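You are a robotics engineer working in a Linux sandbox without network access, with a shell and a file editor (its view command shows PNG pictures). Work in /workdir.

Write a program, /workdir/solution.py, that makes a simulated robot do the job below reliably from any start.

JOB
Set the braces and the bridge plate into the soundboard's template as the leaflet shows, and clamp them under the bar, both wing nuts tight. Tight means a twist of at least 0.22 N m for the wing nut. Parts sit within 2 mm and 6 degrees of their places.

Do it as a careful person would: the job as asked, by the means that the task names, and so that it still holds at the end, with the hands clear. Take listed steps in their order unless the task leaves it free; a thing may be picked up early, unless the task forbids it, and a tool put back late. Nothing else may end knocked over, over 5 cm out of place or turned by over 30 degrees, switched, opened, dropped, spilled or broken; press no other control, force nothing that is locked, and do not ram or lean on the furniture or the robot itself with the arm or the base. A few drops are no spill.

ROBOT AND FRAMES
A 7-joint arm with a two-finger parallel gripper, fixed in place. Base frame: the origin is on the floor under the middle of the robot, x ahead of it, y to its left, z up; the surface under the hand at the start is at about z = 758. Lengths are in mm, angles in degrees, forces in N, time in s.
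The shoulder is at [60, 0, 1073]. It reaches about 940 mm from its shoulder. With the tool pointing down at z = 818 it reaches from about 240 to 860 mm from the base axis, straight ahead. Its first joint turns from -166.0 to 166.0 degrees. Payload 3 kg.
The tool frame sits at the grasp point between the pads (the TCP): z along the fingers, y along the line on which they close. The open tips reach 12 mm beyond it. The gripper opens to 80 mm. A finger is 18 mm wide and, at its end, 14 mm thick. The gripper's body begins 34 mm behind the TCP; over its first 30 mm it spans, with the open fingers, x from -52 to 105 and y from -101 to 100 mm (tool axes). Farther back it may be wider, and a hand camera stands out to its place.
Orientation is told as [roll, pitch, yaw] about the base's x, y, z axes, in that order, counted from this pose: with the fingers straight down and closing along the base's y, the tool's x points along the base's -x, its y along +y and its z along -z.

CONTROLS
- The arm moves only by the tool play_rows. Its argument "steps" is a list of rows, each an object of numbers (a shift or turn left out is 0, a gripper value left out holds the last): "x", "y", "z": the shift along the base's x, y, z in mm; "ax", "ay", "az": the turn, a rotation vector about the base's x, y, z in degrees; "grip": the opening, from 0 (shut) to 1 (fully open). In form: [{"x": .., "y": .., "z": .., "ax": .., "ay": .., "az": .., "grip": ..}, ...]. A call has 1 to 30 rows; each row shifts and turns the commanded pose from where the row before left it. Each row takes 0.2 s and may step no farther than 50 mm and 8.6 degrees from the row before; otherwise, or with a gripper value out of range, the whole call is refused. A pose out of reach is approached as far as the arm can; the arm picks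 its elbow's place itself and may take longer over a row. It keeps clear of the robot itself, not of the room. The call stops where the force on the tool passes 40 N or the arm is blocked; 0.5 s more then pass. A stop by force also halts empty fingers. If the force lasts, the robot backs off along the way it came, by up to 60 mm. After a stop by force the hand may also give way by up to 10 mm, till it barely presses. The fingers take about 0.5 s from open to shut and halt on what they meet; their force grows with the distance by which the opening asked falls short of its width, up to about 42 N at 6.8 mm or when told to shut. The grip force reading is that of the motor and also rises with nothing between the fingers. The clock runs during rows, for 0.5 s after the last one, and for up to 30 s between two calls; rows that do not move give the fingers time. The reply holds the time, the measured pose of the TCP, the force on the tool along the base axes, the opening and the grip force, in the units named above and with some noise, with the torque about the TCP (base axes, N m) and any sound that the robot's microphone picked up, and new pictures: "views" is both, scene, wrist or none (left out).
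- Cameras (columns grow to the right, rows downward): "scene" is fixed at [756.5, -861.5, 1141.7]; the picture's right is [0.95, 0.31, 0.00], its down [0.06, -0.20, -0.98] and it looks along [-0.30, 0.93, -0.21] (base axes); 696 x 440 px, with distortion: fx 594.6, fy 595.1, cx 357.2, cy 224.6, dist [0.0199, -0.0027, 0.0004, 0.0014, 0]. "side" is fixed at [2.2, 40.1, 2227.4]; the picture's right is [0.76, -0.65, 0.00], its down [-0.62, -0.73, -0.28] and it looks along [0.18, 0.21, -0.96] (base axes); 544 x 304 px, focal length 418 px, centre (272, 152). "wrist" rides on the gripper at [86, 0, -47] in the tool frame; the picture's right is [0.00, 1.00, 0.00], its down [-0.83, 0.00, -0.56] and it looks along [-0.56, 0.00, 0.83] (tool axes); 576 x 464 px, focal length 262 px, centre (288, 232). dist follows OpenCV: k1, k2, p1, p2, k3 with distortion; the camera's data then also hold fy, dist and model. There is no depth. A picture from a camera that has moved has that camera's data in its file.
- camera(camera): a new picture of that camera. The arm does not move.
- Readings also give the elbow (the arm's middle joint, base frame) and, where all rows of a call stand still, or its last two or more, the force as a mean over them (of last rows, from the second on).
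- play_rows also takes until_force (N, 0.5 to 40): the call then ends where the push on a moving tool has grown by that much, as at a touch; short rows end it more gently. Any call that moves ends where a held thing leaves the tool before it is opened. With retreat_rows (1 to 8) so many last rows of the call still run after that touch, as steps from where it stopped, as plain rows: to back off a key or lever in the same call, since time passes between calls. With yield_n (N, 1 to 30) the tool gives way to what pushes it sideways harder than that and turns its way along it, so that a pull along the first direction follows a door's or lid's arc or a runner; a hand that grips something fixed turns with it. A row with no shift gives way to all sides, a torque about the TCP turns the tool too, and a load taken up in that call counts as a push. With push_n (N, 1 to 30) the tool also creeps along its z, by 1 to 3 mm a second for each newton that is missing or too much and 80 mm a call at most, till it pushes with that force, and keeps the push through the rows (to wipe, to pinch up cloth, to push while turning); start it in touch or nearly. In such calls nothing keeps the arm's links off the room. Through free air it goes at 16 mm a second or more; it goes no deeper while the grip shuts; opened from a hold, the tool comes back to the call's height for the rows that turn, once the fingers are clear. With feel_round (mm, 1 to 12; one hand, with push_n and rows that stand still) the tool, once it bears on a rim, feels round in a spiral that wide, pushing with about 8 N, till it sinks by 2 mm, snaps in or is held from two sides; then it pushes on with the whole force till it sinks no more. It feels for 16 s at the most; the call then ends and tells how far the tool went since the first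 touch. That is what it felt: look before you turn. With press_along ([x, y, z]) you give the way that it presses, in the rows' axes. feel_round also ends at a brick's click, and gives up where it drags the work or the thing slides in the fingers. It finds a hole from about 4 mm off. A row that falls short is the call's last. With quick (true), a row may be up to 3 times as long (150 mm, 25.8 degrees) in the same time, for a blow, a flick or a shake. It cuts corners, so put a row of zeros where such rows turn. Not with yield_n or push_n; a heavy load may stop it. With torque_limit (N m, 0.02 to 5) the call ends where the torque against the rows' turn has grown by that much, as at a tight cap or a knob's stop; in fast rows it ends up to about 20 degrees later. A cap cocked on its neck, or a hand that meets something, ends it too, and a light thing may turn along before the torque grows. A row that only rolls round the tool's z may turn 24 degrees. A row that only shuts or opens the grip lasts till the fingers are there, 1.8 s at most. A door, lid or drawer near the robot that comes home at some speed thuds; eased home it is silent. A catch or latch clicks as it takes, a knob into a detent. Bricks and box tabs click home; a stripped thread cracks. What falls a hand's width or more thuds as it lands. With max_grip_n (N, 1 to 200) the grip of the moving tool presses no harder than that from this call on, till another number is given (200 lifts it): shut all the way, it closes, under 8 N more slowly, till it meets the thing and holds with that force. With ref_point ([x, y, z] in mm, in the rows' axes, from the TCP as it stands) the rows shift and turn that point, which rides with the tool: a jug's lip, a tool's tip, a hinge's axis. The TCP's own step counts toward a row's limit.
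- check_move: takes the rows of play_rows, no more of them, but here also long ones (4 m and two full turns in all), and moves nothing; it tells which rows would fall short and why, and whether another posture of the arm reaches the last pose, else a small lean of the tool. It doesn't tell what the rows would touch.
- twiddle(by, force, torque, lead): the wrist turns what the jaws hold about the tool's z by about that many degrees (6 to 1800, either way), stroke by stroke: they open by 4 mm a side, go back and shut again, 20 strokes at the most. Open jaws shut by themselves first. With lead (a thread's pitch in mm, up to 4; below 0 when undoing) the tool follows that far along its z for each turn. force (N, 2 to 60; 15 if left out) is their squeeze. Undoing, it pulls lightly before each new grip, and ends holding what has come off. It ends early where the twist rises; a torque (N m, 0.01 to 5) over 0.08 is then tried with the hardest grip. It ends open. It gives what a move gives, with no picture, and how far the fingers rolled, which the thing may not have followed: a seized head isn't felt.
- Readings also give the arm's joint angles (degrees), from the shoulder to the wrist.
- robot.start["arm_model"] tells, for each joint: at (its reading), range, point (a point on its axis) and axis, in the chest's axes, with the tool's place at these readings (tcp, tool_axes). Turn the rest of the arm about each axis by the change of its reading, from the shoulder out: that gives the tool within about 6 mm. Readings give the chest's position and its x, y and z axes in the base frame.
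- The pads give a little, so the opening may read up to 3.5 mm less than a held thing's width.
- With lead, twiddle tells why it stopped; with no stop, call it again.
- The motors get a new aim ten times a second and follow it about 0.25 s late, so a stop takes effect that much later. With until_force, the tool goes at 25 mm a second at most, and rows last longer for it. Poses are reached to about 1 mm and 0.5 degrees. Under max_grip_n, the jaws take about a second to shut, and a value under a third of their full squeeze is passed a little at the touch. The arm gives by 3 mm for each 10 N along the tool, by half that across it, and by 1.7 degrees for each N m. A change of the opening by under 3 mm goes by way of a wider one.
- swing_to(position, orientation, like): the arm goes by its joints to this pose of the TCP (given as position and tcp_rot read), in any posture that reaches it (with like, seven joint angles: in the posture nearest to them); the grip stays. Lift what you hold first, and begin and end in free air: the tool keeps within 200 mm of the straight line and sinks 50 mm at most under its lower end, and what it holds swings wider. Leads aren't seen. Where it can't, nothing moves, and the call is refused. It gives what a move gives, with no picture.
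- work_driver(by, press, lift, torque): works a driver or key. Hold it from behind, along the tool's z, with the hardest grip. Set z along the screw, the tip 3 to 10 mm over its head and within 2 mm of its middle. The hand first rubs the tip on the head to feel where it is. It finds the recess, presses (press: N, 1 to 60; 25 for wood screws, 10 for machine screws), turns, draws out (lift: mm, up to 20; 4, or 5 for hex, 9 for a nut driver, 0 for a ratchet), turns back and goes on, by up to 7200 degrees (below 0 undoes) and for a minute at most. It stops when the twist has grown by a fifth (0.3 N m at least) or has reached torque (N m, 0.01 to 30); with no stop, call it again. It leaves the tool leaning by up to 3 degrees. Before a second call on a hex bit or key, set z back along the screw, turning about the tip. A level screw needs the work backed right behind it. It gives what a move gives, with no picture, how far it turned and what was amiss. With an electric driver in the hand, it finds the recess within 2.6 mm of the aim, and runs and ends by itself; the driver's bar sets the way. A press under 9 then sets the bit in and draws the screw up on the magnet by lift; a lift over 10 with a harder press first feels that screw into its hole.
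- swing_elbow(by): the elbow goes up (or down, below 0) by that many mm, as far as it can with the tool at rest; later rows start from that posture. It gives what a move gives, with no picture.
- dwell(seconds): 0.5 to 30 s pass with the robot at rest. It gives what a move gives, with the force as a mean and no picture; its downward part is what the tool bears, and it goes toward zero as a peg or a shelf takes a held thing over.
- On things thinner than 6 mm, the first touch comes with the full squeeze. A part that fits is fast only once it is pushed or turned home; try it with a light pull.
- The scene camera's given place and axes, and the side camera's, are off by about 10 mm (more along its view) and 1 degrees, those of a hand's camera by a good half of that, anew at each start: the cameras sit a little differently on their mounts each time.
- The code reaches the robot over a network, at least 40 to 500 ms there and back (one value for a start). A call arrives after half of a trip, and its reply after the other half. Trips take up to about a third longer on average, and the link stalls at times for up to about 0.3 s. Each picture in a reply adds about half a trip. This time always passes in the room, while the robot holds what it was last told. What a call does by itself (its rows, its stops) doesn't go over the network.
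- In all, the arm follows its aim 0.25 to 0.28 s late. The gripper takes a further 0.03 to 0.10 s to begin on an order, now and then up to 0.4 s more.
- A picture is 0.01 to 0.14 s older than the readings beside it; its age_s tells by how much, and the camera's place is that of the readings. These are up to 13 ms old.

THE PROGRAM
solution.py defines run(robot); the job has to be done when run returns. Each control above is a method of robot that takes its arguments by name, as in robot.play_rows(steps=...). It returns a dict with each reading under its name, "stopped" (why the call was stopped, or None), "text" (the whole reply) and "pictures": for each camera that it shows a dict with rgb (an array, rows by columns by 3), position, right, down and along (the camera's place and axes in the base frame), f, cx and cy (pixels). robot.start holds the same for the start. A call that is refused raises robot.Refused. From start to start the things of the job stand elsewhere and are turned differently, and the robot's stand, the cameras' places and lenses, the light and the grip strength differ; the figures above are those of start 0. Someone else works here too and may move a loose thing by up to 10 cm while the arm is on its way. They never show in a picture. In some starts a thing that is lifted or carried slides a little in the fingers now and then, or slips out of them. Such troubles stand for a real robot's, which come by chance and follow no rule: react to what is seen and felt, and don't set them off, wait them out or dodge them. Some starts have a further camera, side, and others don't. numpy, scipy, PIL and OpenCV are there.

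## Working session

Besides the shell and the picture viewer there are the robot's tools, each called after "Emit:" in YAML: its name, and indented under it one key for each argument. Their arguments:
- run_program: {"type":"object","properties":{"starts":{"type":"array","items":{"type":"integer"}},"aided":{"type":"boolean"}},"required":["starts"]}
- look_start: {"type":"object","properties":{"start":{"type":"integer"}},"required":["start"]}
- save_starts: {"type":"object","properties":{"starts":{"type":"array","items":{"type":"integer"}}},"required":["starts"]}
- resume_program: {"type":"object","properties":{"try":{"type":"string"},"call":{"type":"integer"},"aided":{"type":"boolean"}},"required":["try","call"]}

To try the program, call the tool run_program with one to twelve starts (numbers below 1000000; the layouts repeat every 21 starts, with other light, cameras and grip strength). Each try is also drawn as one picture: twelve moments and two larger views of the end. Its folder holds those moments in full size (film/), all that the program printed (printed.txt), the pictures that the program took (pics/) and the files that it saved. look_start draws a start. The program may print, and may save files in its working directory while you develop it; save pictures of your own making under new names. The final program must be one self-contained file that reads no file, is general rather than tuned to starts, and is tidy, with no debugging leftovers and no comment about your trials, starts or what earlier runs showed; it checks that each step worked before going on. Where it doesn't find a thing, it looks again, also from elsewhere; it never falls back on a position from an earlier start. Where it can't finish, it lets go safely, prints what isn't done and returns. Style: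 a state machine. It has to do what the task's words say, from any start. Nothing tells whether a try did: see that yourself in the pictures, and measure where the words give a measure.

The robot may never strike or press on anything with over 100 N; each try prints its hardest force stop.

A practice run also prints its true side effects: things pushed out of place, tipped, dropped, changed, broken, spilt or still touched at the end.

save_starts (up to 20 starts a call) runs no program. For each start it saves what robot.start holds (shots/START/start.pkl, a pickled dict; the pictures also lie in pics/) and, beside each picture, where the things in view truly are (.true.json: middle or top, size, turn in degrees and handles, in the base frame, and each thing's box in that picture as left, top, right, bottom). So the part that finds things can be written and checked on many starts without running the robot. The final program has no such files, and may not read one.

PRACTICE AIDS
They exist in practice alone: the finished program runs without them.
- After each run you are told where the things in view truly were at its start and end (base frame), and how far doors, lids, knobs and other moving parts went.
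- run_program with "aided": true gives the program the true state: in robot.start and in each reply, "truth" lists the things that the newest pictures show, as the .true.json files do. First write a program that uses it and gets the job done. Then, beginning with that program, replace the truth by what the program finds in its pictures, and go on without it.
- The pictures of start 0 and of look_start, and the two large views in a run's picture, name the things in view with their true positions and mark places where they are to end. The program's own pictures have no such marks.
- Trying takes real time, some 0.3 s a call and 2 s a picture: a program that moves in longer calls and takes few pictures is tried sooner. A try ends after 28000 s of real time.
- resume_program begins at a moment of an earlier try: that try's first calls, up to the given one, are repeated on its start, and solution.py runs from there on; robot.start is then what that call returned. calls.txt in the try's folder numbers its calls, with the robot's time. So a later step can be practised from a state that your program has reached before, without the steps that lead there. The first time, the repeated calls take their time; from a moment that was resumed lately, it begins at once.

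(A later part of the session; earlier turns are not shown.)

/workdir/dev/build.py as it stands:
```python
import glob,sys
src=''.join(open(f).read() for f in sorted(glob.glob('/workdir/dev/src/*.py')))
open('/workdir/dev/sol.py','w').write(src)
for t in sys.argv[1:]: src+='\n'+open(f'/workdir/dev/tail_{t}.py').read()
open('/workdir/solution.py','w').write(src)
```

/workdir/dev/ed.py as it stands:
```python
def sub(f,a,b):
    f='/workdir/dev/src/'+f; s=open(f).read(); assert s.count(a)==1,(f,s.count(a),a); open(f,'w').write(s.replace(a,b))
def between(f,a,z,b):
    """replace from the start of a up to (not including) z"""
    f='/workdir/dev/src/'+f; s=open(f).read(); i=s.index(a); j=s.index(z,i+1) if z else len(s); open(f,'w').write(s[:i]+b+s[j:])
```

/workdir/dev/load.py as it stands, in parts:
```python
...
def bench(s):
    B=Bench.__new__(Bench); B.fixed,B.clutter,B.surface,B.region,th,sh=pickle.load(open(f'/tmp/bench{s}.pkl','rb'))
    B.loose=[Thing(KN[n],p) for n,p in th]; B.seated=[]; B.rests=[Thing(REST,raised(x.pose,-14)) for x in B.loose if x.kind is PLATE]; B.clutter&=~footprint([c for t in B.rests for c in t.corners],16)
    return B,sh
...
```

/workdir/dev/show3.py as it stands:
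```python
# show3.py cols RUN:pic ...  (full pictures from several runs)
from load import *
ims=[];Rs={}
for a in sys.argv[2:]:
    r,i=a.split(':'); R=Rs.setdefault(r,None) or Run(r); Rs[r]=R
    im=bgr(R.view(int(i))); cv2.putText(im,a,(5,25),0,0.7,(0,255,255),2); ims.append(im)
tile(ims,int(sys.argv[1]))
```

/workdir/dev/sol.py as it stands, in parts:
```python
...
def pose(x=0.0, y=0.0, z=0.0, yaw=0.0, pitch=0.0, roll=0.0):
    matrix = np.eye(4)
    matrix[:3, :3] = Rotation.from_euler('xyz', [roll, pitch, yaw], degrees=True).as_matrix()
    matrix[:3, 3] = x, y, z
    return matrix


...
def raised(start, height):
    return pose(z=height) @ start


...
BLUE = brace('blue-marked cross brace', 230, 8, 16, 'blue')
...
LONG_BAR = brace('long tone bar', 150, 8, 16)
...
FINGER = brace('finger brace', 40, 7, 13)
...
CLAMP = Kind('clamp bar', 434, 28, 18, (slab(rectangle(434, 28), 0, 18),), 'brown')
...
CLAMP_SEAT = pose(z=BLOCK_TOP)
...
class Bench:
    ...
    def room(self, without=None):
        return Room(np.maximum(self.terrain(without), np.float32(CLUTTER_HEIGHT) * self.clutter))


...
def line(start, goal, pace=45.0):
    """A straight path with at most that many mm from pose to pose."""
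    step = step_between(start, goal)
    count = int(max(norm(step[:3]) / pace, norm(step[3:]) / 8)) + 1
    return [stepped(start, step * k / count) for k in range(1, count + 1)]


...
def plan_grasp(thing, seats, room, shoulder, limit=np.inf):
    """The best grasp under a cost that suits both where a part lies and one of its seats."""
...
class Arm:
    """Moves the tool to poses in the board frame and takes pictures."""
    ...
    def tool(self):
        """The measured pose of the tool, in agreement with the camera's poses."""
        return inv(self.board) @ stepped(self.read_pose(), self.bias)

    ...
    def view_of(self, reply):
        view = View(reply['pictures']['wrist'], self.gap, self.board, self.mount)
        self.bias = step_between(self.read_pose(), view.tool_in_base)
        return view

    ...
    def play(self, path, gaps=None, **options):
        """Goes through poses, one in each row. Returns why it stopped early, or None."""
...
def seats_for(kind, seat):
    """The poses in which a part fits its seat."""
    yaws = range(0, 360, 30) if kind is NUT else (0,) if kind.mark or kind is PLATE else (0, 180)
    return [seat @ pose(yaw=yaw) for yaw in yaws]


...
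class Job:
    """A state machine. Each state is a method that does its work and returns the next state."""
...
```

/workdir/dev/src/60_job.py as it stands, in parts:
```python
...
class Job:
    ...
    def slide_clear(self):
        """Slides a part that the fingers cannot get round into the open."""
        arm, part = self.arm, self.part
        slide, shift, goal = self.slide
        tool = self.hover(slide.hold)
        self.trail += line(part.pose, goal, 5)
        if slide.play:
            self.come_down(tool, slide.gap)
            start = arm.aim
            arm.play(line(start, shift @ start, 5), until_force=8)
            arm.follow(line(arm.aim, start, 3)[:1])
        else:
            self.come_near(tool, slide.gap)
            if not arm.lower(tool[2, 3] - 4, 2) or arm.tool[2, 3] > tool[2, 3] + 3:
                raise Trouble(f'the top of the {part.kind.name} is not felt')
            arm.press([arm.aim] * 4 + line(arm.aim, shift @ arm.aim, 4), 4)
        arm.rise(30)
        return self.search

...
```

Emit:
run_program:
  starts: [7,18,19,16]

```text
start 7: the program ran to its end; ended at 1209 s after 612 calls; force stops 0; side effects: none; picture: runs/028_start7/film.png
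truly, at the start (base frame, mm): red-marked cross brace middle [293.0, 635.0, 748.0], turned -121.0 degrees; blue-marked cross brace middle [276.0, 766.0, 748.0], turned 64.0 degrees; wide shoulder brace middle [89.0, 657.0, 748.0], turned -51.0 degrees; long tone bar middle [189.0, 836.0, 748.0], turned 23.0 degrees; short tone bar middle [435.0, 207.0, 748.0], turned 138.0 degrees; finger brace middle [780.0, 38.0, 746.0], turned 125.0 degrees; finger brace middle [648.0, 17.0, 746.0], turned -135.0 degrees; finger brace middle [715.0, 206.0, 746.0], turned 7.0 degrees; finger brace middle [621.0, 92.0, 746.0], turned 74.0 degrees; flat neck graft middle [739.0, 135.0, 744.0], turned 42.0 degrees; bridge plate middle [775.0, 283.0, 756.0], turned 52.0 degrees; clamp bar middle [382.0, 325.0, 749.0], turned -45.0 degrees; wing nut middle [823.0, 309.0, 750.0], turned -35.0 degrees; wing nut middle [672.0, 275.0, 750.0], turned 68.0 degrees
truly, at the end (base frame, mm): red-marked cross brace middle [481.0, 444.0, 768.0], turned 0.0 degrees; blue-marked cross brace middle [511.0, 473.0, 768.0], turned -90.0 degrees; wide shoulder brace middle [588.0, 367.0, 768.0], turned -135.0 degrees; long tone bar middle [433.0, 530.0, 768.0], turned 60.0 degrees; short tone bar middle [397.0, 538.0, 768.0], turned 63.0 degrees; finger brace middle [452.0, 412.0, 767.0], turned -90.0 degrees; finger brace middle [543.0, 544.0, 767.0], turned -180.0 degrees; finger brace middle [411.0, 412.0, 767.0], turned 90.0 degrees; finger brace middle [542.0, 503.0, 767.0], turned -180.0 degrees; flat neck graft middle [607.0, 348.0, 765.0], turned 45.0 degrees; bridge plate middle [465.0, 490.0, 763.0], turned -45.0 degrees; clamp bar middle [499.0, 457.0, 785.0], turned -45.0 degrees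; wing nut middle [641.0, 313.0, 804.0], turned 54.0 degrees; wing nut middle [356.0, 599.0, 804.0], turned 114.0 degrees; leaflet middle [721.0, 652.0, 873.0], turned -53.0 degrees; bridge plate rest middle [775.0, 283.0, 747.0], turned -38.0 degrees
carry: the part has left the hand

start 18: the program ran to its end; ended at 1175 s after 571 calls; force stops 0; side effects: none; picture: runs/028_start18/film.png
truly, at the start (base frame, mm): red-marked cross brace middle [574.0, 378.0, 748.0], turned 4.0 degrees; blue-marked cross brace middle [561.0, 432.0, 748.0], turned 5.0 degrees; wide shoulder brace middle [553.0, 522.0, 748.0], turned -148.0 degrees; long tone bar middle [543.0, 622.0, 748.0], turned -179.0 degrees; short tone bar middle [494.0, -197.0, 748.0], turned 8.0 degrees; finger brace middle [383.0, -162.0, 746.0], turned -90.0 degrees; finger brace middle [405.0, -237.0, 746.0], turned 160.0 degrees; finger brace middle [388.0, -57.0, 746.0], turned 83.0 degrees; finger brace middle [591.0, -233.0, 746.0], turned 85.0 degrees; flat neck graft middle [561.0, -333.0, 744.0], turned 166.0 degrees; bridge plate middle [675.0, -213.0, 756.0], turned 9.0 degrees; clamp bar middle [391.0, 263.0, 749.0], turned 90.0 degrees; wing nut middle [797.0, -113.0, 750.0], turned 60.0 degrees; wing nut middle [376.0, 12.0, 750.0], turned -2.0 degrees; bridge plate rest middle [675.0, -213.0, 747.0], turned -81.0 degrees; tone knob middle [425.0, -460.0, 749.0], turned -90.0 degrees
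truly, at the end (base frame, mm): red-marked cross brace middle [554.0, 123.0, 768.0], turned -45.0 degrees; blue-marked cross brace middle [597.0, 124.0, 768.0], turned -135.0 degrees; wide shoulder brace middle [575.0, -6.0, 768.0], turned -180.0 degrees; long tone bar middle [581.0, 219.0, 768.0], turned 15.0 degrees; short tone bar middle [561.0, 250.0, 768.0], turned 18.0 degrees; finger brace middle [482.0, 150.0, 767.0], turned 45.0 degrees; finger brace middle [511.0, 122.0, 767.0], turned -135.0 degrees; finger brace middle [639.0, 123.0, 767.0], turned 135.0 degrees; finger brace middle [667.0, 151.0, 767.0], turned 135.0 degrees; flat neck graft middle [575.0, -32.0, 765.0], turned 180.0 degrees; bridge plate middle [575.0, 168.0, 763.0], turned -90.0 degrees; clamp bar middle [575.0, 119.0, 785.0], turned 90.0 degrees; wing nut middle [575.0, -82.0, 804.0], turned 62.0 degrees; wing nut middle [575.0, 322.0, 804.0], turned 78.0 degrees; leaflet middle [875.0, 158.0, 873.0], turned -89.0 degrees

start 19: the program ran to its end; ended at 1178 s after 602 calls; force stops 0; side effects: none; picture: runs/028_start19/film.png
truly, at the start (base frame, mm): red-marked cross brace middle [239.0, 629.0, 748.0], turned -135.0 degrees; blue-marked cross brace middle [274.0, 707.0, 748.0], turned 42.0 degrees; wide shoulder brace middle [147.0, 789.0, 748.0], turned 12.0 degrees; long tone bar middle [68.0, 657.0, 748.0], turned -47.0 degrees; short tone bar middle [600.0, 181.0, 748.0], turned 34.0 degrees; finger brace middle [596.0, 105.0, 746.0], turned -18.0 degrees; finger brace middle [645.0, 83.0, 746.0], turned -97.0 degrees; finger brace middle [855.0, 284.0, 746.0], turned -57.0 degrees; finger brace middle [653.0, -57.0, 746.0], turned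 2.0 degrees; flat neck graft middle [711.0, 8.0, 744.0], turned -68.0 degrees; bridge plate middle [713.0, 229.0, 756.0], turned 51.0 degrees; clamp bar middle [260.0, 345.0, 749.0], turned -51.0 degrees; wing nut middle [818.0, 150.0, 750.0], turned -109.0 degrees; wing nut middle [497.0, 138.0, 750.0], turned 179.0 degrees; bridge plate rest middle [713.0, 229.0, 747.0], turned -39.0 degrees
truly, at the end (base frame, mm): red-marked cross brace middle [446.0, 408.0, 768.0], turned 0.0 degrees; blue-marked cross brace middle [476.0, 438.0, 768.0], turned -90.0 degrees; wide shoulder brace middle [552.0, 331.0, 768.0], turned -135.0 degrees; long tone bar middle [398.0, 494.0, 768.0], turned -120.0 degrees; short tone bar middle [361.0, 502.0, 768.0], turned 63.0 degrees; finger brace middle [376.0, 377.0, 767.0], turned 90.0 degrees; finger brace middle [507.0, 508.0, 767.0], turned 0.0 degrees; finger brace middle [415.0, 377.0, 767.0], turned -90.0 degrees; finger brace middle [507.0, 468.0, 767.0], turned 0.0 degrees; flat neck graft middle [571.0, 312.0, 765.0], turned -135.0 degrees; bridge plate middle [429.0, 455.0, 763.0], turned -45.0 degrees; clamp bar middle [463.0, 421.0, 785.0], turned -45.0 degrees; wing nut middle [606.0, 278.0, 804.0], turned -72.0 degrees; wing nut middle [320.0, 564.0, 804.0], turned -30.0 degrees; bridge plate rest middle [713.0, 229.0, 747.0], turned -39.0 degrees

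start 16: the program ran to its end; ended at 1152 s after 535 calls; force stops 0; side effects: none; picture: runs/028_start16/film.png
truly, at the start (base frame, mm): red-marked cross brace middle [302.0, 627.0, 748.0], turned 59.0 degrees; blue-marked cross brace middle [182.0, 598.0, 748.0], turned 40.0 degrees; wide shoulder brace middle [266.0, 744.0, 748.0], turned -136.0 degrees; long tone bar middle [133.0, 767.0, 748.0], turned -167.0 degrees; short tone bar middle [690.0, 128.0, 748.0], turned -57.0 degrees; finger brace middle [712.0, -27.0, 746.0], turned -124.0 degrees; finger brace middle [679.0, 269.0, 746.0], turned 87.0 degrees; finger brace middle [601.0, 212.0, 746.0], turned -99.0 degrees; finger brace middle [657.0, 62.0, 746.0], turned -33.0 degrees; flat neck graft middle [549.0, 65.0, 744.0], turned 111.0 degrees; bridge plate middle [730.0, 180.0, 756.0], turned 46.0 degrees; clamp bar middle [286.0, 239.0, 749.0], turned -45.0 degrees; wing nut middle [818.0, 80.0, 750.0], turned -106.0 degrees; wing nut middle [817.0, 185.0, 750.0], turned 170.0 degrees; tone knob middle [732.0, -131.0, 749.0], turned -45.0 degrees; tailpiece cap nut middle [785.0, -85.0, 746.0], turned -45.0 degrees
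truly, at the end (base frame, mm): red-marked cross brace middle [411.0, 373.0, 768.0], turned 0.0 degrees; blue-marked cross brace middle [441.0, 403.0, 768.0], turned -90.0 degrees; wide shoulder brace middle [517.0, 297.0, 768.0], turned -135.0 degrees; long tone bar middle [362.0, 459.0, 768.0], turned 60.0 degrees; short tone bar middle [326.0, 467.0, 768.0], turned -117.0 degrees; finger brace middle [472.0, 432.0, 767.0], turned 0.0 degrees; finger brace middle [341.0, 341.0, 767.0], turned 90.0 degrees; finger brace middle [380.0, 342.0, 767.0], turned -90.0 degrees; finger brace middle [471.0, 473.0, 767.0], turned 0.0 degrees; flat neck graft middle [536.0, 278.0, 765.0], turned 45.0 degrees; bridge plate middle [394.0, 420.0, 763.0], turned -45.0 degrees; clamp bar middle [428.0, 386.0, 785.0], turned -45.0 degrees; wing nut middle [285.0, 528.0, 804.0], turned -20.0 degrees; wing nut middle [571.0, 243.0, 804.0], turned -56.0 degrees
```

```bash
cd /workdir; cat > dev/health.py <<'EOF'
import sys,glob,re,ast,numpy as np
num=lambda s:[float(x) for x in re.findall(r'-?\d+\.?\d*(?:e-?\d+)?',s)]
for d in sorted(sum((glob.glob(f'/workdir/runs/{p}*') for p in sys.argv[1:]),[])):
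    L=open(d+'/log.txt').read().split('\n'); J=open(d+'/joints.txt').read().split('\n')[:-1]
    js=np.array([num(l[l.index('['):l.index(']')]) for l in J])
    states=[l.split()[0] for l in L if l and l[0]!=' ']
    odd={s:states.count(s) for s in('slide_clear','stand_up','search','survey','press_home','inspect','recover','find_board') if states.count(s)>(s in('survey','inspect','find_board'))}
    cs=[(num(l[l.index('['):l.index(']')]),float(l[l.index(']')+1:].split()[0]),l.split()[2]) for l in L if 'fit check_seated' in l or 'fit inspect' in l]
    hv=[(float(l[l.index(']')+1:].split()[0]),l.split()[2]) for l in L if '/hover' in l]
    feels=[];cur=None
    for l in L:
        if l.startswith('seat '): cur=[l.split()[1],0]; feels.append(cur)
        if 'feel_round' in l and cur and 'seat' in l: cur[1]+=1
    print(d.split('/')[-1],odd,'short',sum('row' in l for l in J),'|j3|',abs(js[:,2]).max(),'j7',js[:,6].min(),js[:,6].max(),'j6',js[:,5].min())
    print('   seated: min support',min((c[1],c[2]) for c in cs) if cs else None,'max off',max((max(map(abs,c[0][:3])),c[2]) for c in cs) if cs else None,'hover',min(hv),'feels',[f for f in feels if f[1]>1])
    for l in L:
        if 'TROUBLE' in l or 'SOUND' in l or 'passed' in l or ' trace' in l: print('  ',re.sub(' +',' ',l)[:170])
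EOF
python3 dev/health.py 028; grep -n -B3 -A3 "tighten" runs/028_start16/log.txt | head -20 | cut -c1-220
```

```text
028_start16 {'slide_clear': 2, 'search': 2} short 0 |j3| 42.2 j7 -142.5 79.1 j6 -2.2
   seated: min support (0.62, 'clamp') max off (1.1, 'finger') hover (0.32, 'wing') feels [['short', 3]]
    trace long tone ba from [-477.63 61.85 0. ] to [-464.92 53.89 0. ] 58 -> [-465.01 54.53 -0.53] [ 0.73 0.31 58.01] 0.91 pics [24, 25, 26]
    trace finger brace from [244.42 -0.49 0. ] to [255.67 -10.42 0. ] -54 -> [254.81 -8.69 -0.12] [ -0.06 -0.27 -53.98] 0.84 pics [43, 44, 45]
028_start18 {'slide_clear': 2, 'stand_up': 1, 'search': 3} short 0 |j3| 46.7 j7 -137.5 64.4 j6 -4.8
   seated: min support (0.66, 'clamp') max off (1.02, 'bridge') hover (0.38, 'long') feels [['short', 3]]
    trace long tone ba from [-501.36 -31.54 0. ] to [-450.02 -134.44 0. ] -89 -> [-490.02 -60.86 -0.22] [ -0.66 0.29 -89.51] 0.89 pics [23, 24, 25]
    trace long tone ba from [-490.02 -60.86 -0.22] to [-445.02 -60.48 -0.22] -90 -> [-436.35 -60.2 -0.1 ] [ -1.95 0.34 -88.21] LYING 0.89 pics [27, 28, 29]
    trace long tone ba from [ 235.5 -127. 0. ] to [ 235.5 -127. 0. ] 90 -> [ 234.16 -127.04 -0.46] [ 0.43 0.01 89.86] 0.92 pics [31, 32, 33]
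028_start19 {'slide_clear': 4, 'stand_up': 1, 'search': 5} short 0 |j3| 37.2 j7 -166.9 61.1 j6 5.8
   seated: min support (0.65, 'clamp') max off (1.09, 'finger') hover (0.38, 'wide') feels []
    trace finger brace from [373.39 179. 0. ] to [271.35 154.23 0. ] -12 -> [351.3 188.29 -0.33] [ 0.71 -0.49 -11.98] 0.89 pics [38, 39, 40]
    trace finger brace from [351.3 188.29 -0.33] to [328.94 138.04 -0.33] -24 -> [331.81 130.3 -0.51] [ -1.82 0.15 157.08] LYING 0.95 pics [42, 43, 44]
    trace finger brace from [ 235.5 -127. 0. ] to [ 235.5 -127. 0. ] 90 -> [ 234.5 -127.96 -0.34] [ -0.98 -0.11 -90.17] 0.73 pics [46, 47, 48]
    trace finger brace from [ 234.5 -127.96 -0.34] to [249.78 -96.47 -0.34] -90 -> [248.08 -97.96 -0.41] [ -0.26 -0.4 -90.55] 0.95 pics [50, 51, 52]
    trace wide shoulde from [-483.31 37.1 0. ] to [-462.27 23.61 0. ] 57 -> [-456.51 20.94 -0.77] [ 0.72 0.39 58.06] 0.9 pics [60, 61, 62]
028_start7 {'slide_clear': 1, 'stand_up': 2, 'search': 5, 'recover': 1} short 0 |j3| 48.4 j7 -148.7 60.3 j6 4.9
   seated: min support (0.6, 'clamp') max off (1.2, 'finger') hover (0.23, 'long') feels []
    trace long tone ba from [-487.37 48.62 0. ] to [-436.29 28.25 0. ] 68 -> [-429.09 26.47 1.43] [ -5.94 0.08 -112.69] LYING 0.86 pics [23, 24, 25]
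    trace long tone ba from [-235.5 -127. 0. ] to [-235.5 -127. 0. ] -90 -> [-246.57 -126.23 -0.55] [-1.03 -0.2 90.98] LYING 0.92 pics [27, 28, 29]
    trace long tone ba from [-235.5 -127. 0. ] to [-235.5 -127. 0. ] -90 -> [-233.06 -128.23 -0.36] [ -0.66 0.07 -89.53] 0.78 pics [31, 32, 33]
    trace finger brace from [-2.44 64.43 20.5 ] to [-2.44 64.43 20.5 ] 45 -> [-2.94 63.82 20.18] [ 0.06 0.06 45.41] 0.75 pics [62, 63, 64]
    TROUBLE the part has left the hand
    trace wing nut from [ -0. -185. 67.] to [ -97.24 -167.32 33.59] 120 -> [ -23.5 -176.07 -0.98] [ -0.83 0.91 -65.08] 0.53 pics [69, 70, 71]
```

View /workdir/runs/028_start7/film.png

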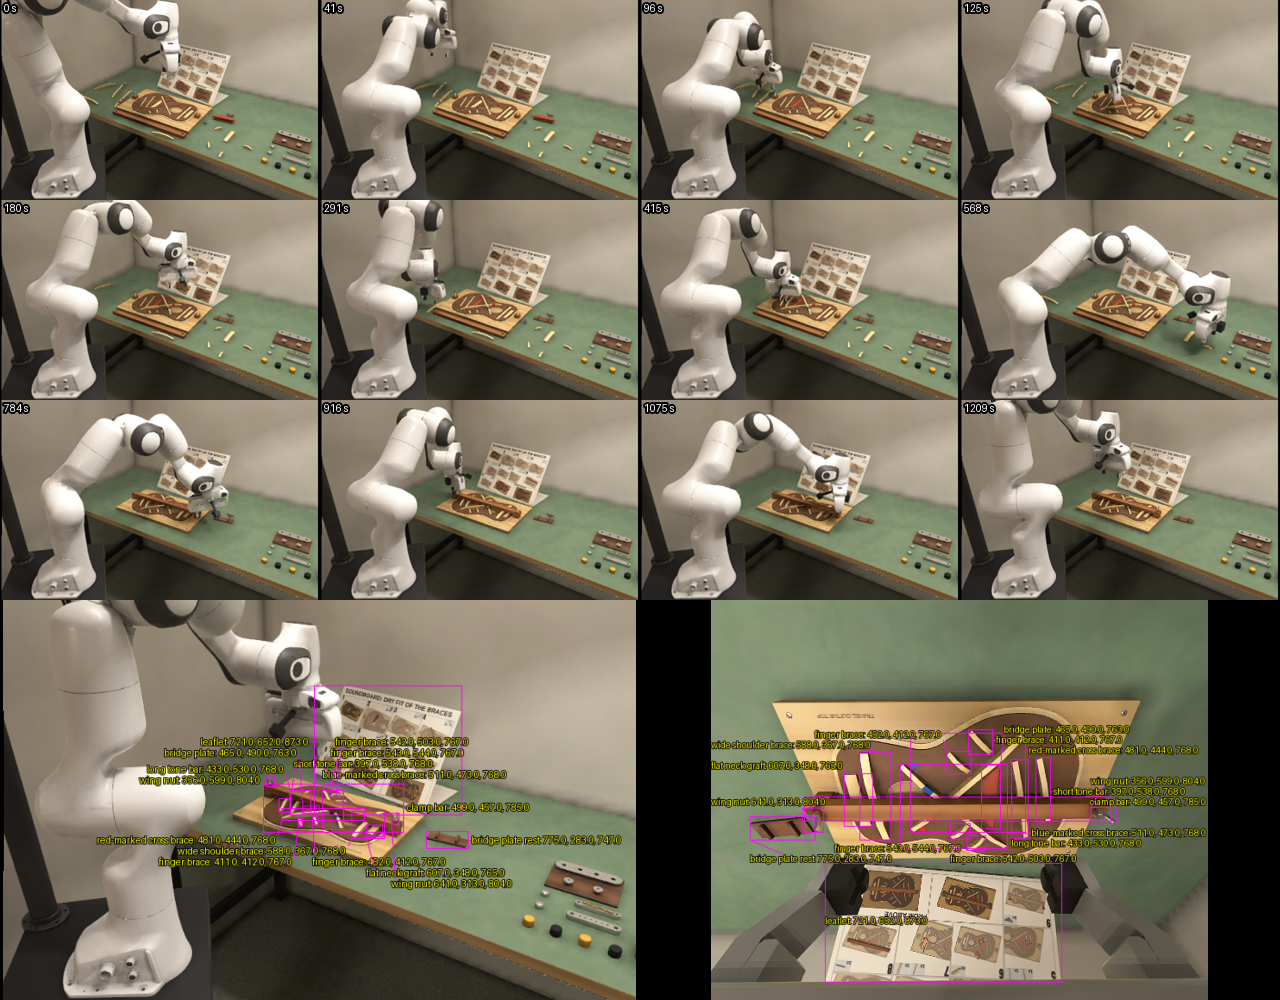

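```bash
cd /workdir; for s in 18 19; do grep -B1 -A9 "^slide_clear" runs/028_start$s/log.txt | grep -E "part|slide_clear|trace" | grep -v correct | sed -e "s/np.float64//g; s/array//g; s/  */ /g; s/ T \[.*//" | cut -c1-230; done
```

```text
 part [-501.36 -31.54 0. ] -89 grasp None slide (0.0, 0.0, ([0., 0.]), ([ 51.34, -102.9 ])) cpu 25
slide_clear long tone bar t 200.1 pic 22
 fit slide_clear/hover long tone ba [0.22 0.46 0. 0. 0. 0.01] 0.85 pics [22]
 play slide_clear/lower {'until_force': 2} in row 7: TOUCH [ 0.71 -0.05 3.95 -0.1 0.05 0.17] F [-0.9 0.1 0.7]
 play slide_clear/press {'push_n': 4, 'press_along': [0, 0, -1]} [ -0.19 1.98 -15.8 0.2 0.1 0.1 ] F [-0.8 3.3 4.3]
 trace long tone ba from [-501.36 -31.54 0. ] to [-450.02 -134.44 0. ] -89 -> [-490.02 -60.86 -0.22] [ -0.66 0.29 -89.51] 0.89 pics [23, 24, 25]
 part [-490.02 -60.86 -0.22] -90 grasp None slide ((10.014435400623311), 0, ([-16., 0.]), ([55.01, 0.47])) cpu 2
slide_clear long tone bar t 261.8 pic 26
 fit slide_clear/hover long tone ba [ 0.75 0.51 0. 0. -0. -0.03] 0.38 pics [26]
 play slide_clear/come_down/lower {'until_force': 5} [ 0.05 -1.03 0.02 -0.16 0.13 -0.28] F [-0.5 -0.5 0.3]
 play slide_clear {'until_force': 8} [ 0.43 -0.93 0.65 0.03 -0.37 0.27] F [0.1 0.3 0. ]
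 trace long tone ba from [-490.02 -60.86 -0.22] to [-445.02 -60.48 -0.22] -90 -> [-436.35 -60.2 -0.1 ] [ -1.95 0.34 -88.21] LYING 0.89 pics [27, 28, 29]
 part [-436.35 -60.2 -0.1 ] -88 grasp (([ 0. , 0. , 14.2]), 0, ([0., 0.]), 28, (2.0)) slide False cpu 3
 part [373.39 179. 0. ] -12 grasp None slide (0.0, 0.0, ([20., -0.]), ([-102.04, -24.77])) cpu 3
slide_clear finger brace t 432.1 pic 37
 fit slide_clear/hover finger brace [-0.11 0.02 0. 0. 0. -0.13] 0.83 pics [37]
 play slide_clear/lower {'until_force': 2} in row 7: TOUCH [-0.09 0.94 4.32 0.18 -0.25 0.04] F [ 0.21 -0.21 1. ]
 play slide_clear/press {'push_n': 4, 'press_along': [0, 0, -1]} [ 1.25 -0.23 -12.9 0.08 -0.11 -0.03] F [ 3.46 -0.07 4.3 ]
 trace finger brace from [373.39 179. 0. ] to [271.35 154.23 0. ] -12 -> [351.3 188.29 -0.33] [ 0.71 -0.49 -11.98] 0.89 pics [38, 39, 40]
 part [351.3 188.29 -0.33] -12 grasp None slide ((16.274467857722957), -12, ([31.3 , -6.65]), ([-28.97, -65.12])) cpu 3
slide_clear finger brace t 467.9 pic 41
 fit slide_clear/hover finger brace [ 0.38 0.36 0. -0. 0. 0.47] 0.87 pics [41]
 play slide_clear/come_down/lower {'until_force': 5} [ 0.68 -0.63 -1.61 0.04 0.01 -0.08] F [-0.64 -0.35 0.6 ]
 play slide_clear {'until_force': 8} [ 1.79 -0.75 1.56 0.13 -0.03 -0.08] F [-0. -0.28 0.3 ]
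 trace finger brace from [351.3 188.29 -0.33] to [328.94 138.04 -0.33] -24 -> [331.81 130.3 -0.51] [ -1.82 0.15 157.08] LYING 0.95 pics [42, 43, 44]
 part [331.81 130.3 -0.51] 157 grasp (([ 0. , 0. , 14.2]), 0, ([0., 0.]), 25, (9.9)) slide False cpu 1
 part [ 234.5 -127.96 -0.34] -90 grasp None slide (0.0, 0.0, ([0., 0.]), ([15.28, 31.49])) cpu 1
slide_clear finger brace t 544.1 pic 49
 fit slide_clear/hover finger brace [-0.53 0.37 0. -0. 0. 0.06] 0.83 pics [49]
 play slide_clear/lower {'until_force': 2} in row 9: TOUCH [-0.4 -1.54 4.65 -0.08 0.06 0.28] F [ 0.07 0.35 -0.7 ]
 play slide_clear/press {'push_n': 4, 'press_along': [0, 0, -1]} [-0.33 0.95 0. -0. 0. -0.1 ] F [0.64 0.07 1.7 ]
 trace finger brace from [ 234.5 -127.96 -0.34] to [249.78 -96.47 -0.34] -90 -> [248.08 -97.96 -0.41] [ -0.26 -0.4 -90.55] 0.95 pics [50, 51, 52]
 part [248.08 -97.96 -0.41] -91 grasp (([-5. , 0. , 17.7]), 180, ([0., 0.]), 13, (7.8)) slide False cpu 0
 part [-483.31 37.1 0. ] 57 grasp None slide ((10.014435400623311), 0, ([16., 0.]), ([ 29.47, -18.9 ])) cpu 1
slide_clear wide shoulder brace t 660.2 pic 59
 fit slide_clear/hover wide shoulde [-0.18 0.03 0. 0. 0. -0.01] 0.38 pics [59]
 play slide_clear/come_down/lower {'until_force': 5} [-1.31 -0.92 -0.56 0.04 0.08 -0.13] F [ 0.14 -0.85 0.4 ]
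 play slide_clear {'until_force': 8} [ 1.37 -0.37 -0.03 0.04 0.08 -0.23] F [-0.35 -1.06 -0.1 ]
 trace wide shoulde from [-483.31 37.1 0. ] to [-462.27 23.61 0. ] 57 -> [-456.51 20.94 -0.77] [ 0.72 0.39 58.06] 0.9 pics [60, 61, 62]
 part [-456.51 20.94 -0.77] 58 grasp (([15. , 0. , 22.7]), 180, ([0., 0.]), 24, (8.2)) slide False cpu 1
```

```bash
cd /workdir/dev; python3 show3.py 3 028_start18:22 028_start18:24 028_start18:26 028_start19:37 028_start19:39 028_start19:41; python3 -c "
import cv2
im=cv2.imread('t.png'); cv2.imwrite('t.png',cv2.resize(im,None,fx=0.8,fy=0.8,interpolation=cv2.INTER_AREA))"
```

```text
(no output)
```

View /workdir/dev/t.png

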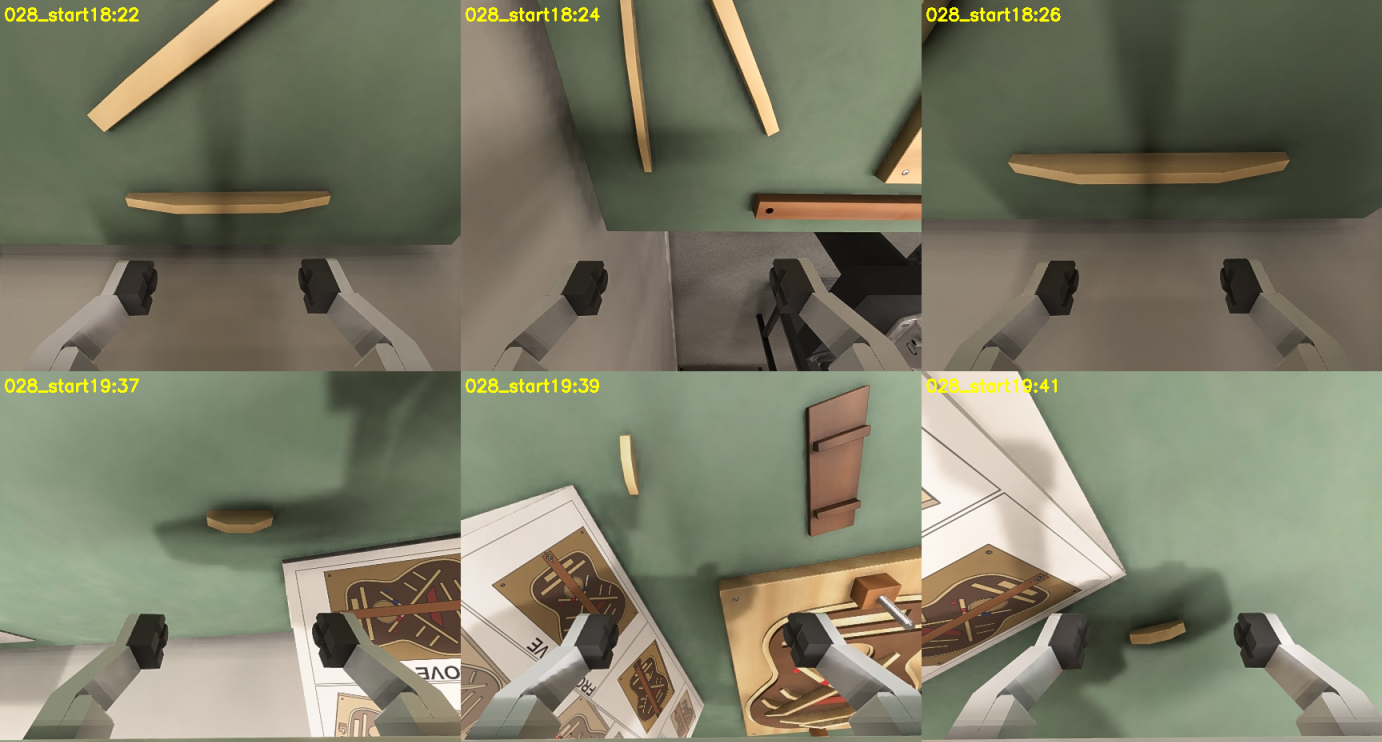

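```bash
cd /workdir; cat > dev/tail_x9.py <<'EOF'
# press-slide experiment: go straight to the first part that needs a slide
FORCE=8
_survey=Job.survey
def survey(self):
    _survey(self)
    seats=dict(self.steps)
    for th in sorted(self.bench.loose,key=lambda t:-abs(t.pose[0,3])):
        if th.kind in (LONG_BAR,FINGER,BLUE) and not plan_grasp(th,seats_for(th.kind,seats[th.kind]),self.bench.room(th),self.arm.shoulder): break
    self.steps=[(th.kind,seats[th.kind])]*1+[(CLAMP,CLAMP_SEAT)]; self.bench.loose=[t for t in self.bench.loose if t.kind is not th.kind or t is th]
    return self.choose
Job.survey=survey
def press(self,path,force,**o):
    z0=self.tool[2,3]; p0=self.tool[:3,3].copy()
    self.play(path[:4],push_n=FORCE,press_along=[0,0,-1]); path=path[4:]
    for i in range(0,len(path),4):
        dz=self.aim[2,3]-path[i][2,3]
        st=self.play([raised(p,dz) for p in path[i:i+4]],push_n=FORCE,press_along=[0,0,-1],views='wrist'); self.view_of(self.reading)
        print(i,self.tool[:3,3]-p0,self.force,self.reading['torque'],st)
Arm.press=press
Job.take=lambda self:None
EOF
python3 dev/build.py log x9
```

```text
(no output)
```

Emit:
run_program:
  starts: [18,19]

```text
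start 18: the program ran to its end; ended at 174 s after 73 calls; force stops 0; side effects: none; picture: runs/029_start18/film.png
truly, at the start (base frame, mm): red-marked cross brace middle [574.0, 378.0, 748.0], turned 4.0 degrees; blue-marked cross brace middle [561.0, 432.0, 748.0], turned 5.0 degrees; wide shoulder brace middle [553.0, 522.0, 748.0], turned -148.0 degrees; long tone bar middle [543.0, 622.0, 748.0], turned -179.0 degrees; short tone bar middle [494.0, -197.0, 748.0], turned 8.0 degrees; finger brace middle [383.0, -162.0, 746.0], turned -90.0 degrees; finger brace middle [405.0, -237.0, 746.0], turned 160.0 degrees; finger brace middle [388.0, -57.0, 746.0], turned 83.0 degrees; finger brace middle [591.0, -233.0, 746.0], turned 85.0 degrees; flat neck graft middle [561.0, -333.0, 744.0], turned 166.0 degrees; bridge plate middle [675.0, -213.0, 756.0], turned 9.0 degrees; clamp bar middle [391.0, 263.0, 749.0], turned 90.0 degrees; wing nut middle [797.0, -113.0, 750.0], turned 60.0 degrees; wing nut middle [376.0, 12.0, 750.0], turned -2.0 degrees; bridge plate rest middle [675.0, -213.0, 747.0], turned -81.0 degrees; tone knob middle [425.0, -460.0, 749.0], turned -90.0 degrees
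truly, at the end (base frame, mm): red-marked cross brace middle [574.0, 378.0, 748.0], turned 4.0 degrees; blue-marked cross brace middle [561.0, 432.0, 748.0], turned 5.0 degrees; wide shoulder brace middle [553.0, 522.0, 748.0], turned -148.0 degrees; long tone bar middle [505.0, 568.0, 744.0], turned 180.0 degrees; short tone bar middle [494.0, -197.0, 748.0], turned 8.0 degrees; finger brace middle [383.0, -162.0, 746.0], turned -90.0 degrees; finger brace middle [405.0, -237.0, 746.0], turned 160.0 degrees; finger brace middle [388.0, -57.0, 746.0], turned 83.0 degrees; finger brace middle [591.0, -233.0, 746.0], turned 85.0 degrees; flat neck graft middle [561.0, -333.0, 744.0], turned 166.0 degrees; bridge plate middle [675.0, -213.0, 756.0], turned 9.0 degrees; clamp bar middle [391.0, 263.0, 749.0], turned 90.0 degrees; wing nut middle [797.0, -113.0, 750.0], turned 60.0 degrees; wing nut middle [376.0, 12.0, 750.0], turned -2.0 degrees
0 [  8.72 -15.41  -6.96] [ 0.1 -0.  -1.1] [-0.02, -0.05, 0.01] None
4 [ 12.74 -25.95 -15.53] [-1.9  2.6  3.5] [-0.03, 0.01, 0.01] None
8 [ 20.78 -39.94 -15.69] [-2.4  7.   6.9] [0.05, -0.01, 0.0] None
12 [ 28.88 -56.08 -15.63] [-2.   6.5  7.7] [-0.01, -0.04, 0.04] None
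16 [ 35.54 -71.15 -15.58] [-2.5  5.3  9.2] [-0.08, -0.02, 0.03] None
20 [ 42.39 -85.06 -15.67] [-1.6  7.2  8. ] [0.06, 0.01, -0.07] None
24 [ 49.47 -98.56 -15.62] [-1.9  6.5  7.8] [0.0, -0.16, 0.0] None
28 [  51.56 -102.57  -15.71] [-2.4  8.2  9.8] [0.11, -0.29, 0.04] None
0 [12.54 -5.5  -0.19] [-2.9  1.4  9.3] [-0.03, 0.07, -0.03] None
4 [ 27.57 -12.84  -0.08] [-1.8  0.9  7.3] [-0.03, -0.03, 0.03] None
8 [ 42.12 -20.06  -0.12] [-2.2  1.1  7.7] [0.03, 0.0, -0.02] None
12 [ 54.92 -26.19  -0.02] [-3.3  2.2  9.1] [0.01, 0.02, -0.02] None
16 [ 59.38 -28.08  -0.24] [-1.7  0.8  8.1] [-0.02, -0.04, 0.01] None
Not done: long tone bar, clamp bar

start 19: the program ran to its end; ended at 134 s after 64 calls; force stops 0; side effects: none; picture: runs/029_start19/film.png
truly, at the start (base frame, mm): red-marked cross brace middle [239.0, 629.0, 748.0], turned -135.0 degrees; blue-marked cross brace middle [274.0, 707.0, 748.0], turned 42.0 degrees; wide shoulder brace middle [147.0, 789.0, 748.0], turned 12.0 degrees; long tone bar middle [68.0, 657.0, 748.0], turned -47.0 degrees; short tone bar middle [600.0, 181.0, 748.0], turned 34.0 degrees; finger brace middle [596.0, 105.0, 746.0], turned -18.0 degrees; finger brace middle [645.0, 83.0, 746.0], turned -97.0 degrees; finger brace middle [855.0, 284.0, 746.0], turned -57.0 degrees; finger brace middle [653.0, -57.0, 746.0], turned 2.0 degrees; flat neck graft middle [711.0, 8.0, 744.0], turned -68.0 degrees; bridge plate middle [713.0, 229.0, 756.0], turned 51.0 degrees; clamp bar middle [260.0, 345.0, 749.0], turned -51.0 degrees; wing nut middle [818.0, 150.0, 750.0], turned -109.0 degrees; wing nut middle [497.0, 138.0, 750.0], turned 179.0 degrees; bridge plate rest middle [713.0, 229.0, 747.0], turned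 -39.0 degrees
truly, at the end (base frame, mm): red-marked cross brace middle [239.0, 629.0, 748.0], turned -135.0 degrees; blue-marked cross brace middle [274.0, 707.0, 748.0], turned 42.0 degrees; wide shoulder brace middle [147.0, 789.0, 748.0], turned 12.0 degrees; long tone bar middle [68.0, 657.0, 748.0], turned -47.0 degrees; short tone bar middle [600.0, 181.0, 748.0], turned 34.0 degrees; finger brace middle [596.0, 105.0, 746.0], turned -18.0 degrees; finger brace middle [645.0, 83.0, 746.0], turned -97.0 degrees; finger brace middle [772.0, 311.0, 746.0], turned -45.0 degrees; finger brace middle [653.0, -57.0, 746.0], turned 2.0 degrees; flat neck graft middle [711.0, 8.0, 744.0], turned -68.0 degrees; bridge plate middle [713.0, 229.0, 756.0], turned 51.0 degrees; clamp bar middle [260.0, 345.0, 749.0], turned -51.0 degrees; wing nut middle [818.0, 150.0, 750.0], turned -109.0 degrees; wing nut middle [497.0, 138.0, 750.0], turned 179.0 degrees; bridge plate rest middle [713.0, 229.0, 747.0], turned -39.0 degrees; leaflet middle [782.0, 553.0, 873.0], turned -41.0 degrees
0 [-14.1   -3.15   0.11] [1.98 1.13 7.4 ] [-0.01, -0.02, 0.03] None
4 [-29.94  -7.64   0.14] [ 2.76 -0.07  7.8 ] [-0.01, 0.01, -0.05] None
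8 [-45.11 -10.56   0.18] [3.18 0.21 8.3 ] [0.01, 0.04, 0.01] None
12 [-60.95 -14.39   0.09] [2.05 0.49 8.5 ] [-0.03, 0.02, 0.01] None
16 [-73.88 -19.57   0.01] [ 4.31 -2.76  7.7 ] [0.0, -0.03, -0.01] None
20 [-93.22 -22.14  -6.55] [ 1.84 -0.14  2.4 ] [0.01, 0.31, 0.15] None
24 [-100.88  -24.37   -5.31] [ 4.17 -0.21  6.6 ] [0.01, 0.8, 0.33] None
Not done: finger brace, clamp bar
```

```bash
cd /workdir; cat > /tmp/e.py <<'EOF'
import sys
sys.path.insert(0,'dev')
from ed import *
sub('60_job.py',"""            arm.press([arm.aim] * 4 + line(arm.aim, shift @ arm.aim, 4), 4)
""","""            arm.press([arm.aim] * 4, 7)
            top = arm.aim
            for stage in line(top, shift @ top, 16):
                arm.press(line(arm.aim, raised(stage, arm.aim[2, 3] - top[2, 3]), 4), 7)
                if arm.tool[2, 3] < top[2, 3] - 3:
                    break
""")
EOF
python3 /tmp/e.py; cat > dev/tail_x10.py <<'EOF'
# force a bad first grip on blue; stop after blue
_holds=holds; _first=[True]
def holds(kind):
    if kind is BLUE and _first[0]: return [(h,0.0) for h,c in _holds(kind) if -85<h[0,3]<-68 and h[2,2]<-0.999 and h[2,3]<19]
    return _holds(kind)
_seat=Job.seat
def seat(self):
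    if self.part.kind is BLUE: _first[0]=False
    return _seat(self)
Job.seat=seat
EOF
python3 dev/build.py log stop x10
```

```text
(no output)
```

Emit:
run_program:
  starts: [7,0,5]

```text
start 7: the program ran to its end; ended at 494 s after 194 calls; force stops 0; side effects: none; picture: runs/030_start7/film.png
truly, at the start (base frame, mm): red-marked cross brace middle [293.0, 635.0, 748.0], turned -121.0 degrees; blue-marked cross brace middle [276.0, 766.0, 748.0], turned 64.0 degrees; wide shoulder brace middle [89.0, 657.0, 748.0], turned -51.0 degrees; long tone bar middle [189.0, 836.0, 748.0], turned 23.0 degrees; short tone bar middle [435.0, 207.0, 748.0], turned 138.0 degrees; finger brace middle [780.0, 38.0, 746.0], turned 125.0 degrees; finger brace middle [648.0, 17.0, 746.0], turned -135.0 degrees; finger brace middle [715.0, 206.0, 746.0], turned 7.0 degrees; finger brace middle [621.0, 92.0, 746.0], turned 74.0 degrees; flat neck graft middle [739.0, 135.0, 744.0], turned 42.0 degrees; bridge plate middle [775.0, 283.0, 756.0], turned 52.0 degrees; clamp bar middle [382.0, 325.0, 749.0], turned -45.0 degrees; wing nut middle [823.0, 309.0, 750.0], turned -35.0 degrees; wing nut middle [672.0, 275.0, 750.0], turned 68.0 degrees
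truly, at the end (base frame, mm): red-marked cross brace middle [481.0, 443.0, 768.0], turned 0.0 degrees; blue-marked cross brace middle [373.0, 739.0, 748.0], turned 23.0 degrees; wide shoulder brace middle [89.0, 657.0, 748.0], turned -51.0 degrees; long tone bar middle [189.0, 836.0, 748.0], turned 23.0 degrees; short tone bar middle [435.0, 207.0, 748.0], turned 138.0 degrees; finger brace middle [780.0, 38.0, 746.0], turned 125.0 degrees; finger brace middle [648.0, 17.0, 746.0], turned -135.0 degrees; finger brace middle [715.0, 206.0, 746.0], turned 7.0 degrees; finger brace middle [621.0, 92.0, 746.0], turned 74.0 degrees; flat neck graft middle [739.0, 135.0, 744.0], turned 42.0 degrees; bridge plate middle [465.0, 491.0, 763.0], turned -45.0 degrees; clamp bar middle [382.0, 325.0, 749.0], turned -45.0 degrees; wing nut middle [823.0, 309.0, 750.0], turned -35.0 degrees; wing nut middle [672.0, 275.0, 750.0], turned 68.0 degrees; leaflet middle [721.0, 652.0, 873.0], turned -53.0 degrees; bridge plate rest middle [775.0, 283.0, 747.0], turned -38.0 degrees
carry: the part has left the hand
The blue-marked cross brace is not found.
The blue-marked cross brace is not found.
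The blue-marked cross brace is not found.
Not done: blue-marked cross brace, long tone bar, short tone bar, finger brace, finger brace, finger brace, finger brace, flat neck graft, wide shoulder brace, clamp bar, wing nut, wing nut

start 0: the program ran to its end; ended at 525 s after 202 calls; force stops 0; side effects: none; picture: runs/030_start0/film.png
truly, at the start (base frame, mm): red-marked cross brace middle [50.0, 692.0, 748.0], turned 46.0 degrees; blue-marked cross brace middle [96.0, 667.0, 748.0], turned 44.0 degrees; wide shoulder brace middle [-124.0, 664.0, 748.0], turned 97.0 degrees; long tone bar middle [70.0, 820.0, 748.0], turned 24.0 degrees; short tone bar middle [456.0, 236.0, 748.0], turned 22.0 degrees; finger brace middle [688.0, 307.0, 746.0], turned -51.0 degrees; finger brace middle [491.0, 25.0, 746.0], turned 92.0 degrees; finger brace middle [309.0, 169.0, 746.0], turned -50.0 degrees; finger brace middle [472.0, 167.0, 746.0], turned 54.0 degrees; flat neck graft middle [647.0, 97.0, 744.0], turned -51.0 degrees; bridge plate middle [565.0, 300.0, 756.0], turned 66.0 degrees; clamp bar middle [80.0, 389.0, 749.0], turned -49.0 degrees; wing nut middle [434.0, 92.0, 750.0], turned 133.0 degrees; wing nut middle [668.0, 483.0, 750.0], turned 128.0 degrees
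truly, at the end (base frame, mm): red-marked cross brace middle [269.0, 443.0, 768.0], turned 0.0 degrees; blue-marked cross brace middle [299.0, 473.0, 768.0], turned -90.0 degrees; wide shoulder brace middle [-124.0, 664.0, 748.0], turned 97.0 degrees; long tone bar middle [70.0, 820.0, 748.0], turned 24.0 degrees; short tone bar middle [456.0, 236.0, 748.0], turned 22.0 degrees; finger brace middle [688.0, 307.0, 746.0], turned -51.0 degrees; finger brace middle [491.0, 25.0, 746.0], turned 92.0 degrees; finger brace middle [309.0, 169.0, 746.0], turned -50.0 degrees; finger brace middle [472.0, 167.0, 746.0], turned 54.0 degrees; flat neck graft middle [647.0, 97.0, 744.0], turned -51.0 degrees; bridge plate middle [252.0, 490.0, 763.0], turned -45.0 degrees; clamp bar middle [80.0, 389.0, 749.0], turned -49.0 degrees; wing nut middle [434.0, 92.0, 750.0], turned 133.0 degrees; wing nut middle [668.0, 483.0, 750.0], turned 128.0 degrees; leaflet middle [466.0, 706.0, 873.0], turned -37.0 degrees; bridge plate rest middle [565.0, 300.0, 747.0], turned -24.0 degrees
press_home: the blue-marked cross brace does not go into its place
take: the red-marked cross brace is not between the fingers
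Not done: long tone bar, short tone bar, finger brace, finger brace, finger brace, finger brace, flat neck graft, wide shoulder brace, clamp bar, wing nut, wing nut

start 5: the program ran to its end; ended at 215 s after 92 calls; force stops 0; side effects: none; picture: runs/030_start5/film.png
truly, at the start (base frame, mm): red-marked cross brace middle [702.0, 397.0, 748.0], turned -7.0 degrees; blue-marked cross brace middle [515.0, 440.0, 748.0], turned 0.0 degrees; wide shoulder brace middle [394.0, 480.0, 748.0], turned -5.0 degrees; long tone bar middle [390.0, 534.0, 748.0], turned 13.0 degrees; short tone bar middle [668.0, -264.0, 748.0], turned 140.0 degrees; finger brace middle [540.0, -362.0, 746.0], turned -109.0 degrees; finger brace middle [473.0, -375.0, 746.0], turned 95.0 degrees; finger brace middle [426.0, -382.0, 746.0], turned -61.0 degrees; finger brace middle [550.0, -216.0, 746.0], turned -95.0 degrees; flat neck graft middle [398.0, -276.0, 744.0], turned -43.0 degrees; bridge plate middle [481.0, -253.0, 756.0], turned 3.0 degrees; clamp bar middle [348.0, 0.0, 749.0], turned 85.0 degrees; wing nut middle [572.0, -158.0, 750.0], turned 81.0 degrees; wing nut middle [308.0, -283.0, 750.0], turned 118.0 degrees; bridge plate rest middle [481.0, -253.0, 747.0], turned -87.0 degrees
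truly, at the end (base frame, mm): red-marked cross brace middle [504.0, 123.0, 768.0], turned -45.0 degrees; blue-marked cross brace middle [546.0, 123.0, 768.0], turned -135.0 degrees; wide shoulder brace middle [394.0, 480.0, 748.0], turned -5.0 degrees; long tone bar middle [390.0, 534.0, 748.0], turned 13.0 degrees; short tone bar middle [668.0, -264.0, 748.0], turned 140.0 degrees; finger brace middle [540.0, -362.0, 746.0], turned -109.0 degrees; finger brace middle [473.0, -375.0, 746.0], turned 95.0 degrees; finger brace middle [426.0, -382.0, 746.0], turned -61.0 degrees; finger brace middle [550.0, -216.0, 746.0], turned -95.0 degrees; flat neck graft middle [398.0, -276.0, 744.0], turned -43.0 degrees; bridge plate middle [525.0, 168.0, 763.0], turned -90.0 degrees; clamp bar middle [348.0, 0.0, 749.0], turned 85.0 degrees; wing nut middle [572.0, -158.0, 750.0], turned 81.0 degrees; wing nut middle [308.0, -283.0, 750.0], turned 118.0 degrees; leaflet middle [838.0, 82.0, 873.0], turned -92.0 degrees; bridge plate rest middle [481.0, -253.0, 747.0], turned -87.0 degrees
Not done: long tone bar, short tone bar, finger brace, finger brace, finger brace, finger brace, flat neck graft, wide shoulder brace, clamp bar, wing nut, wing nut
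```

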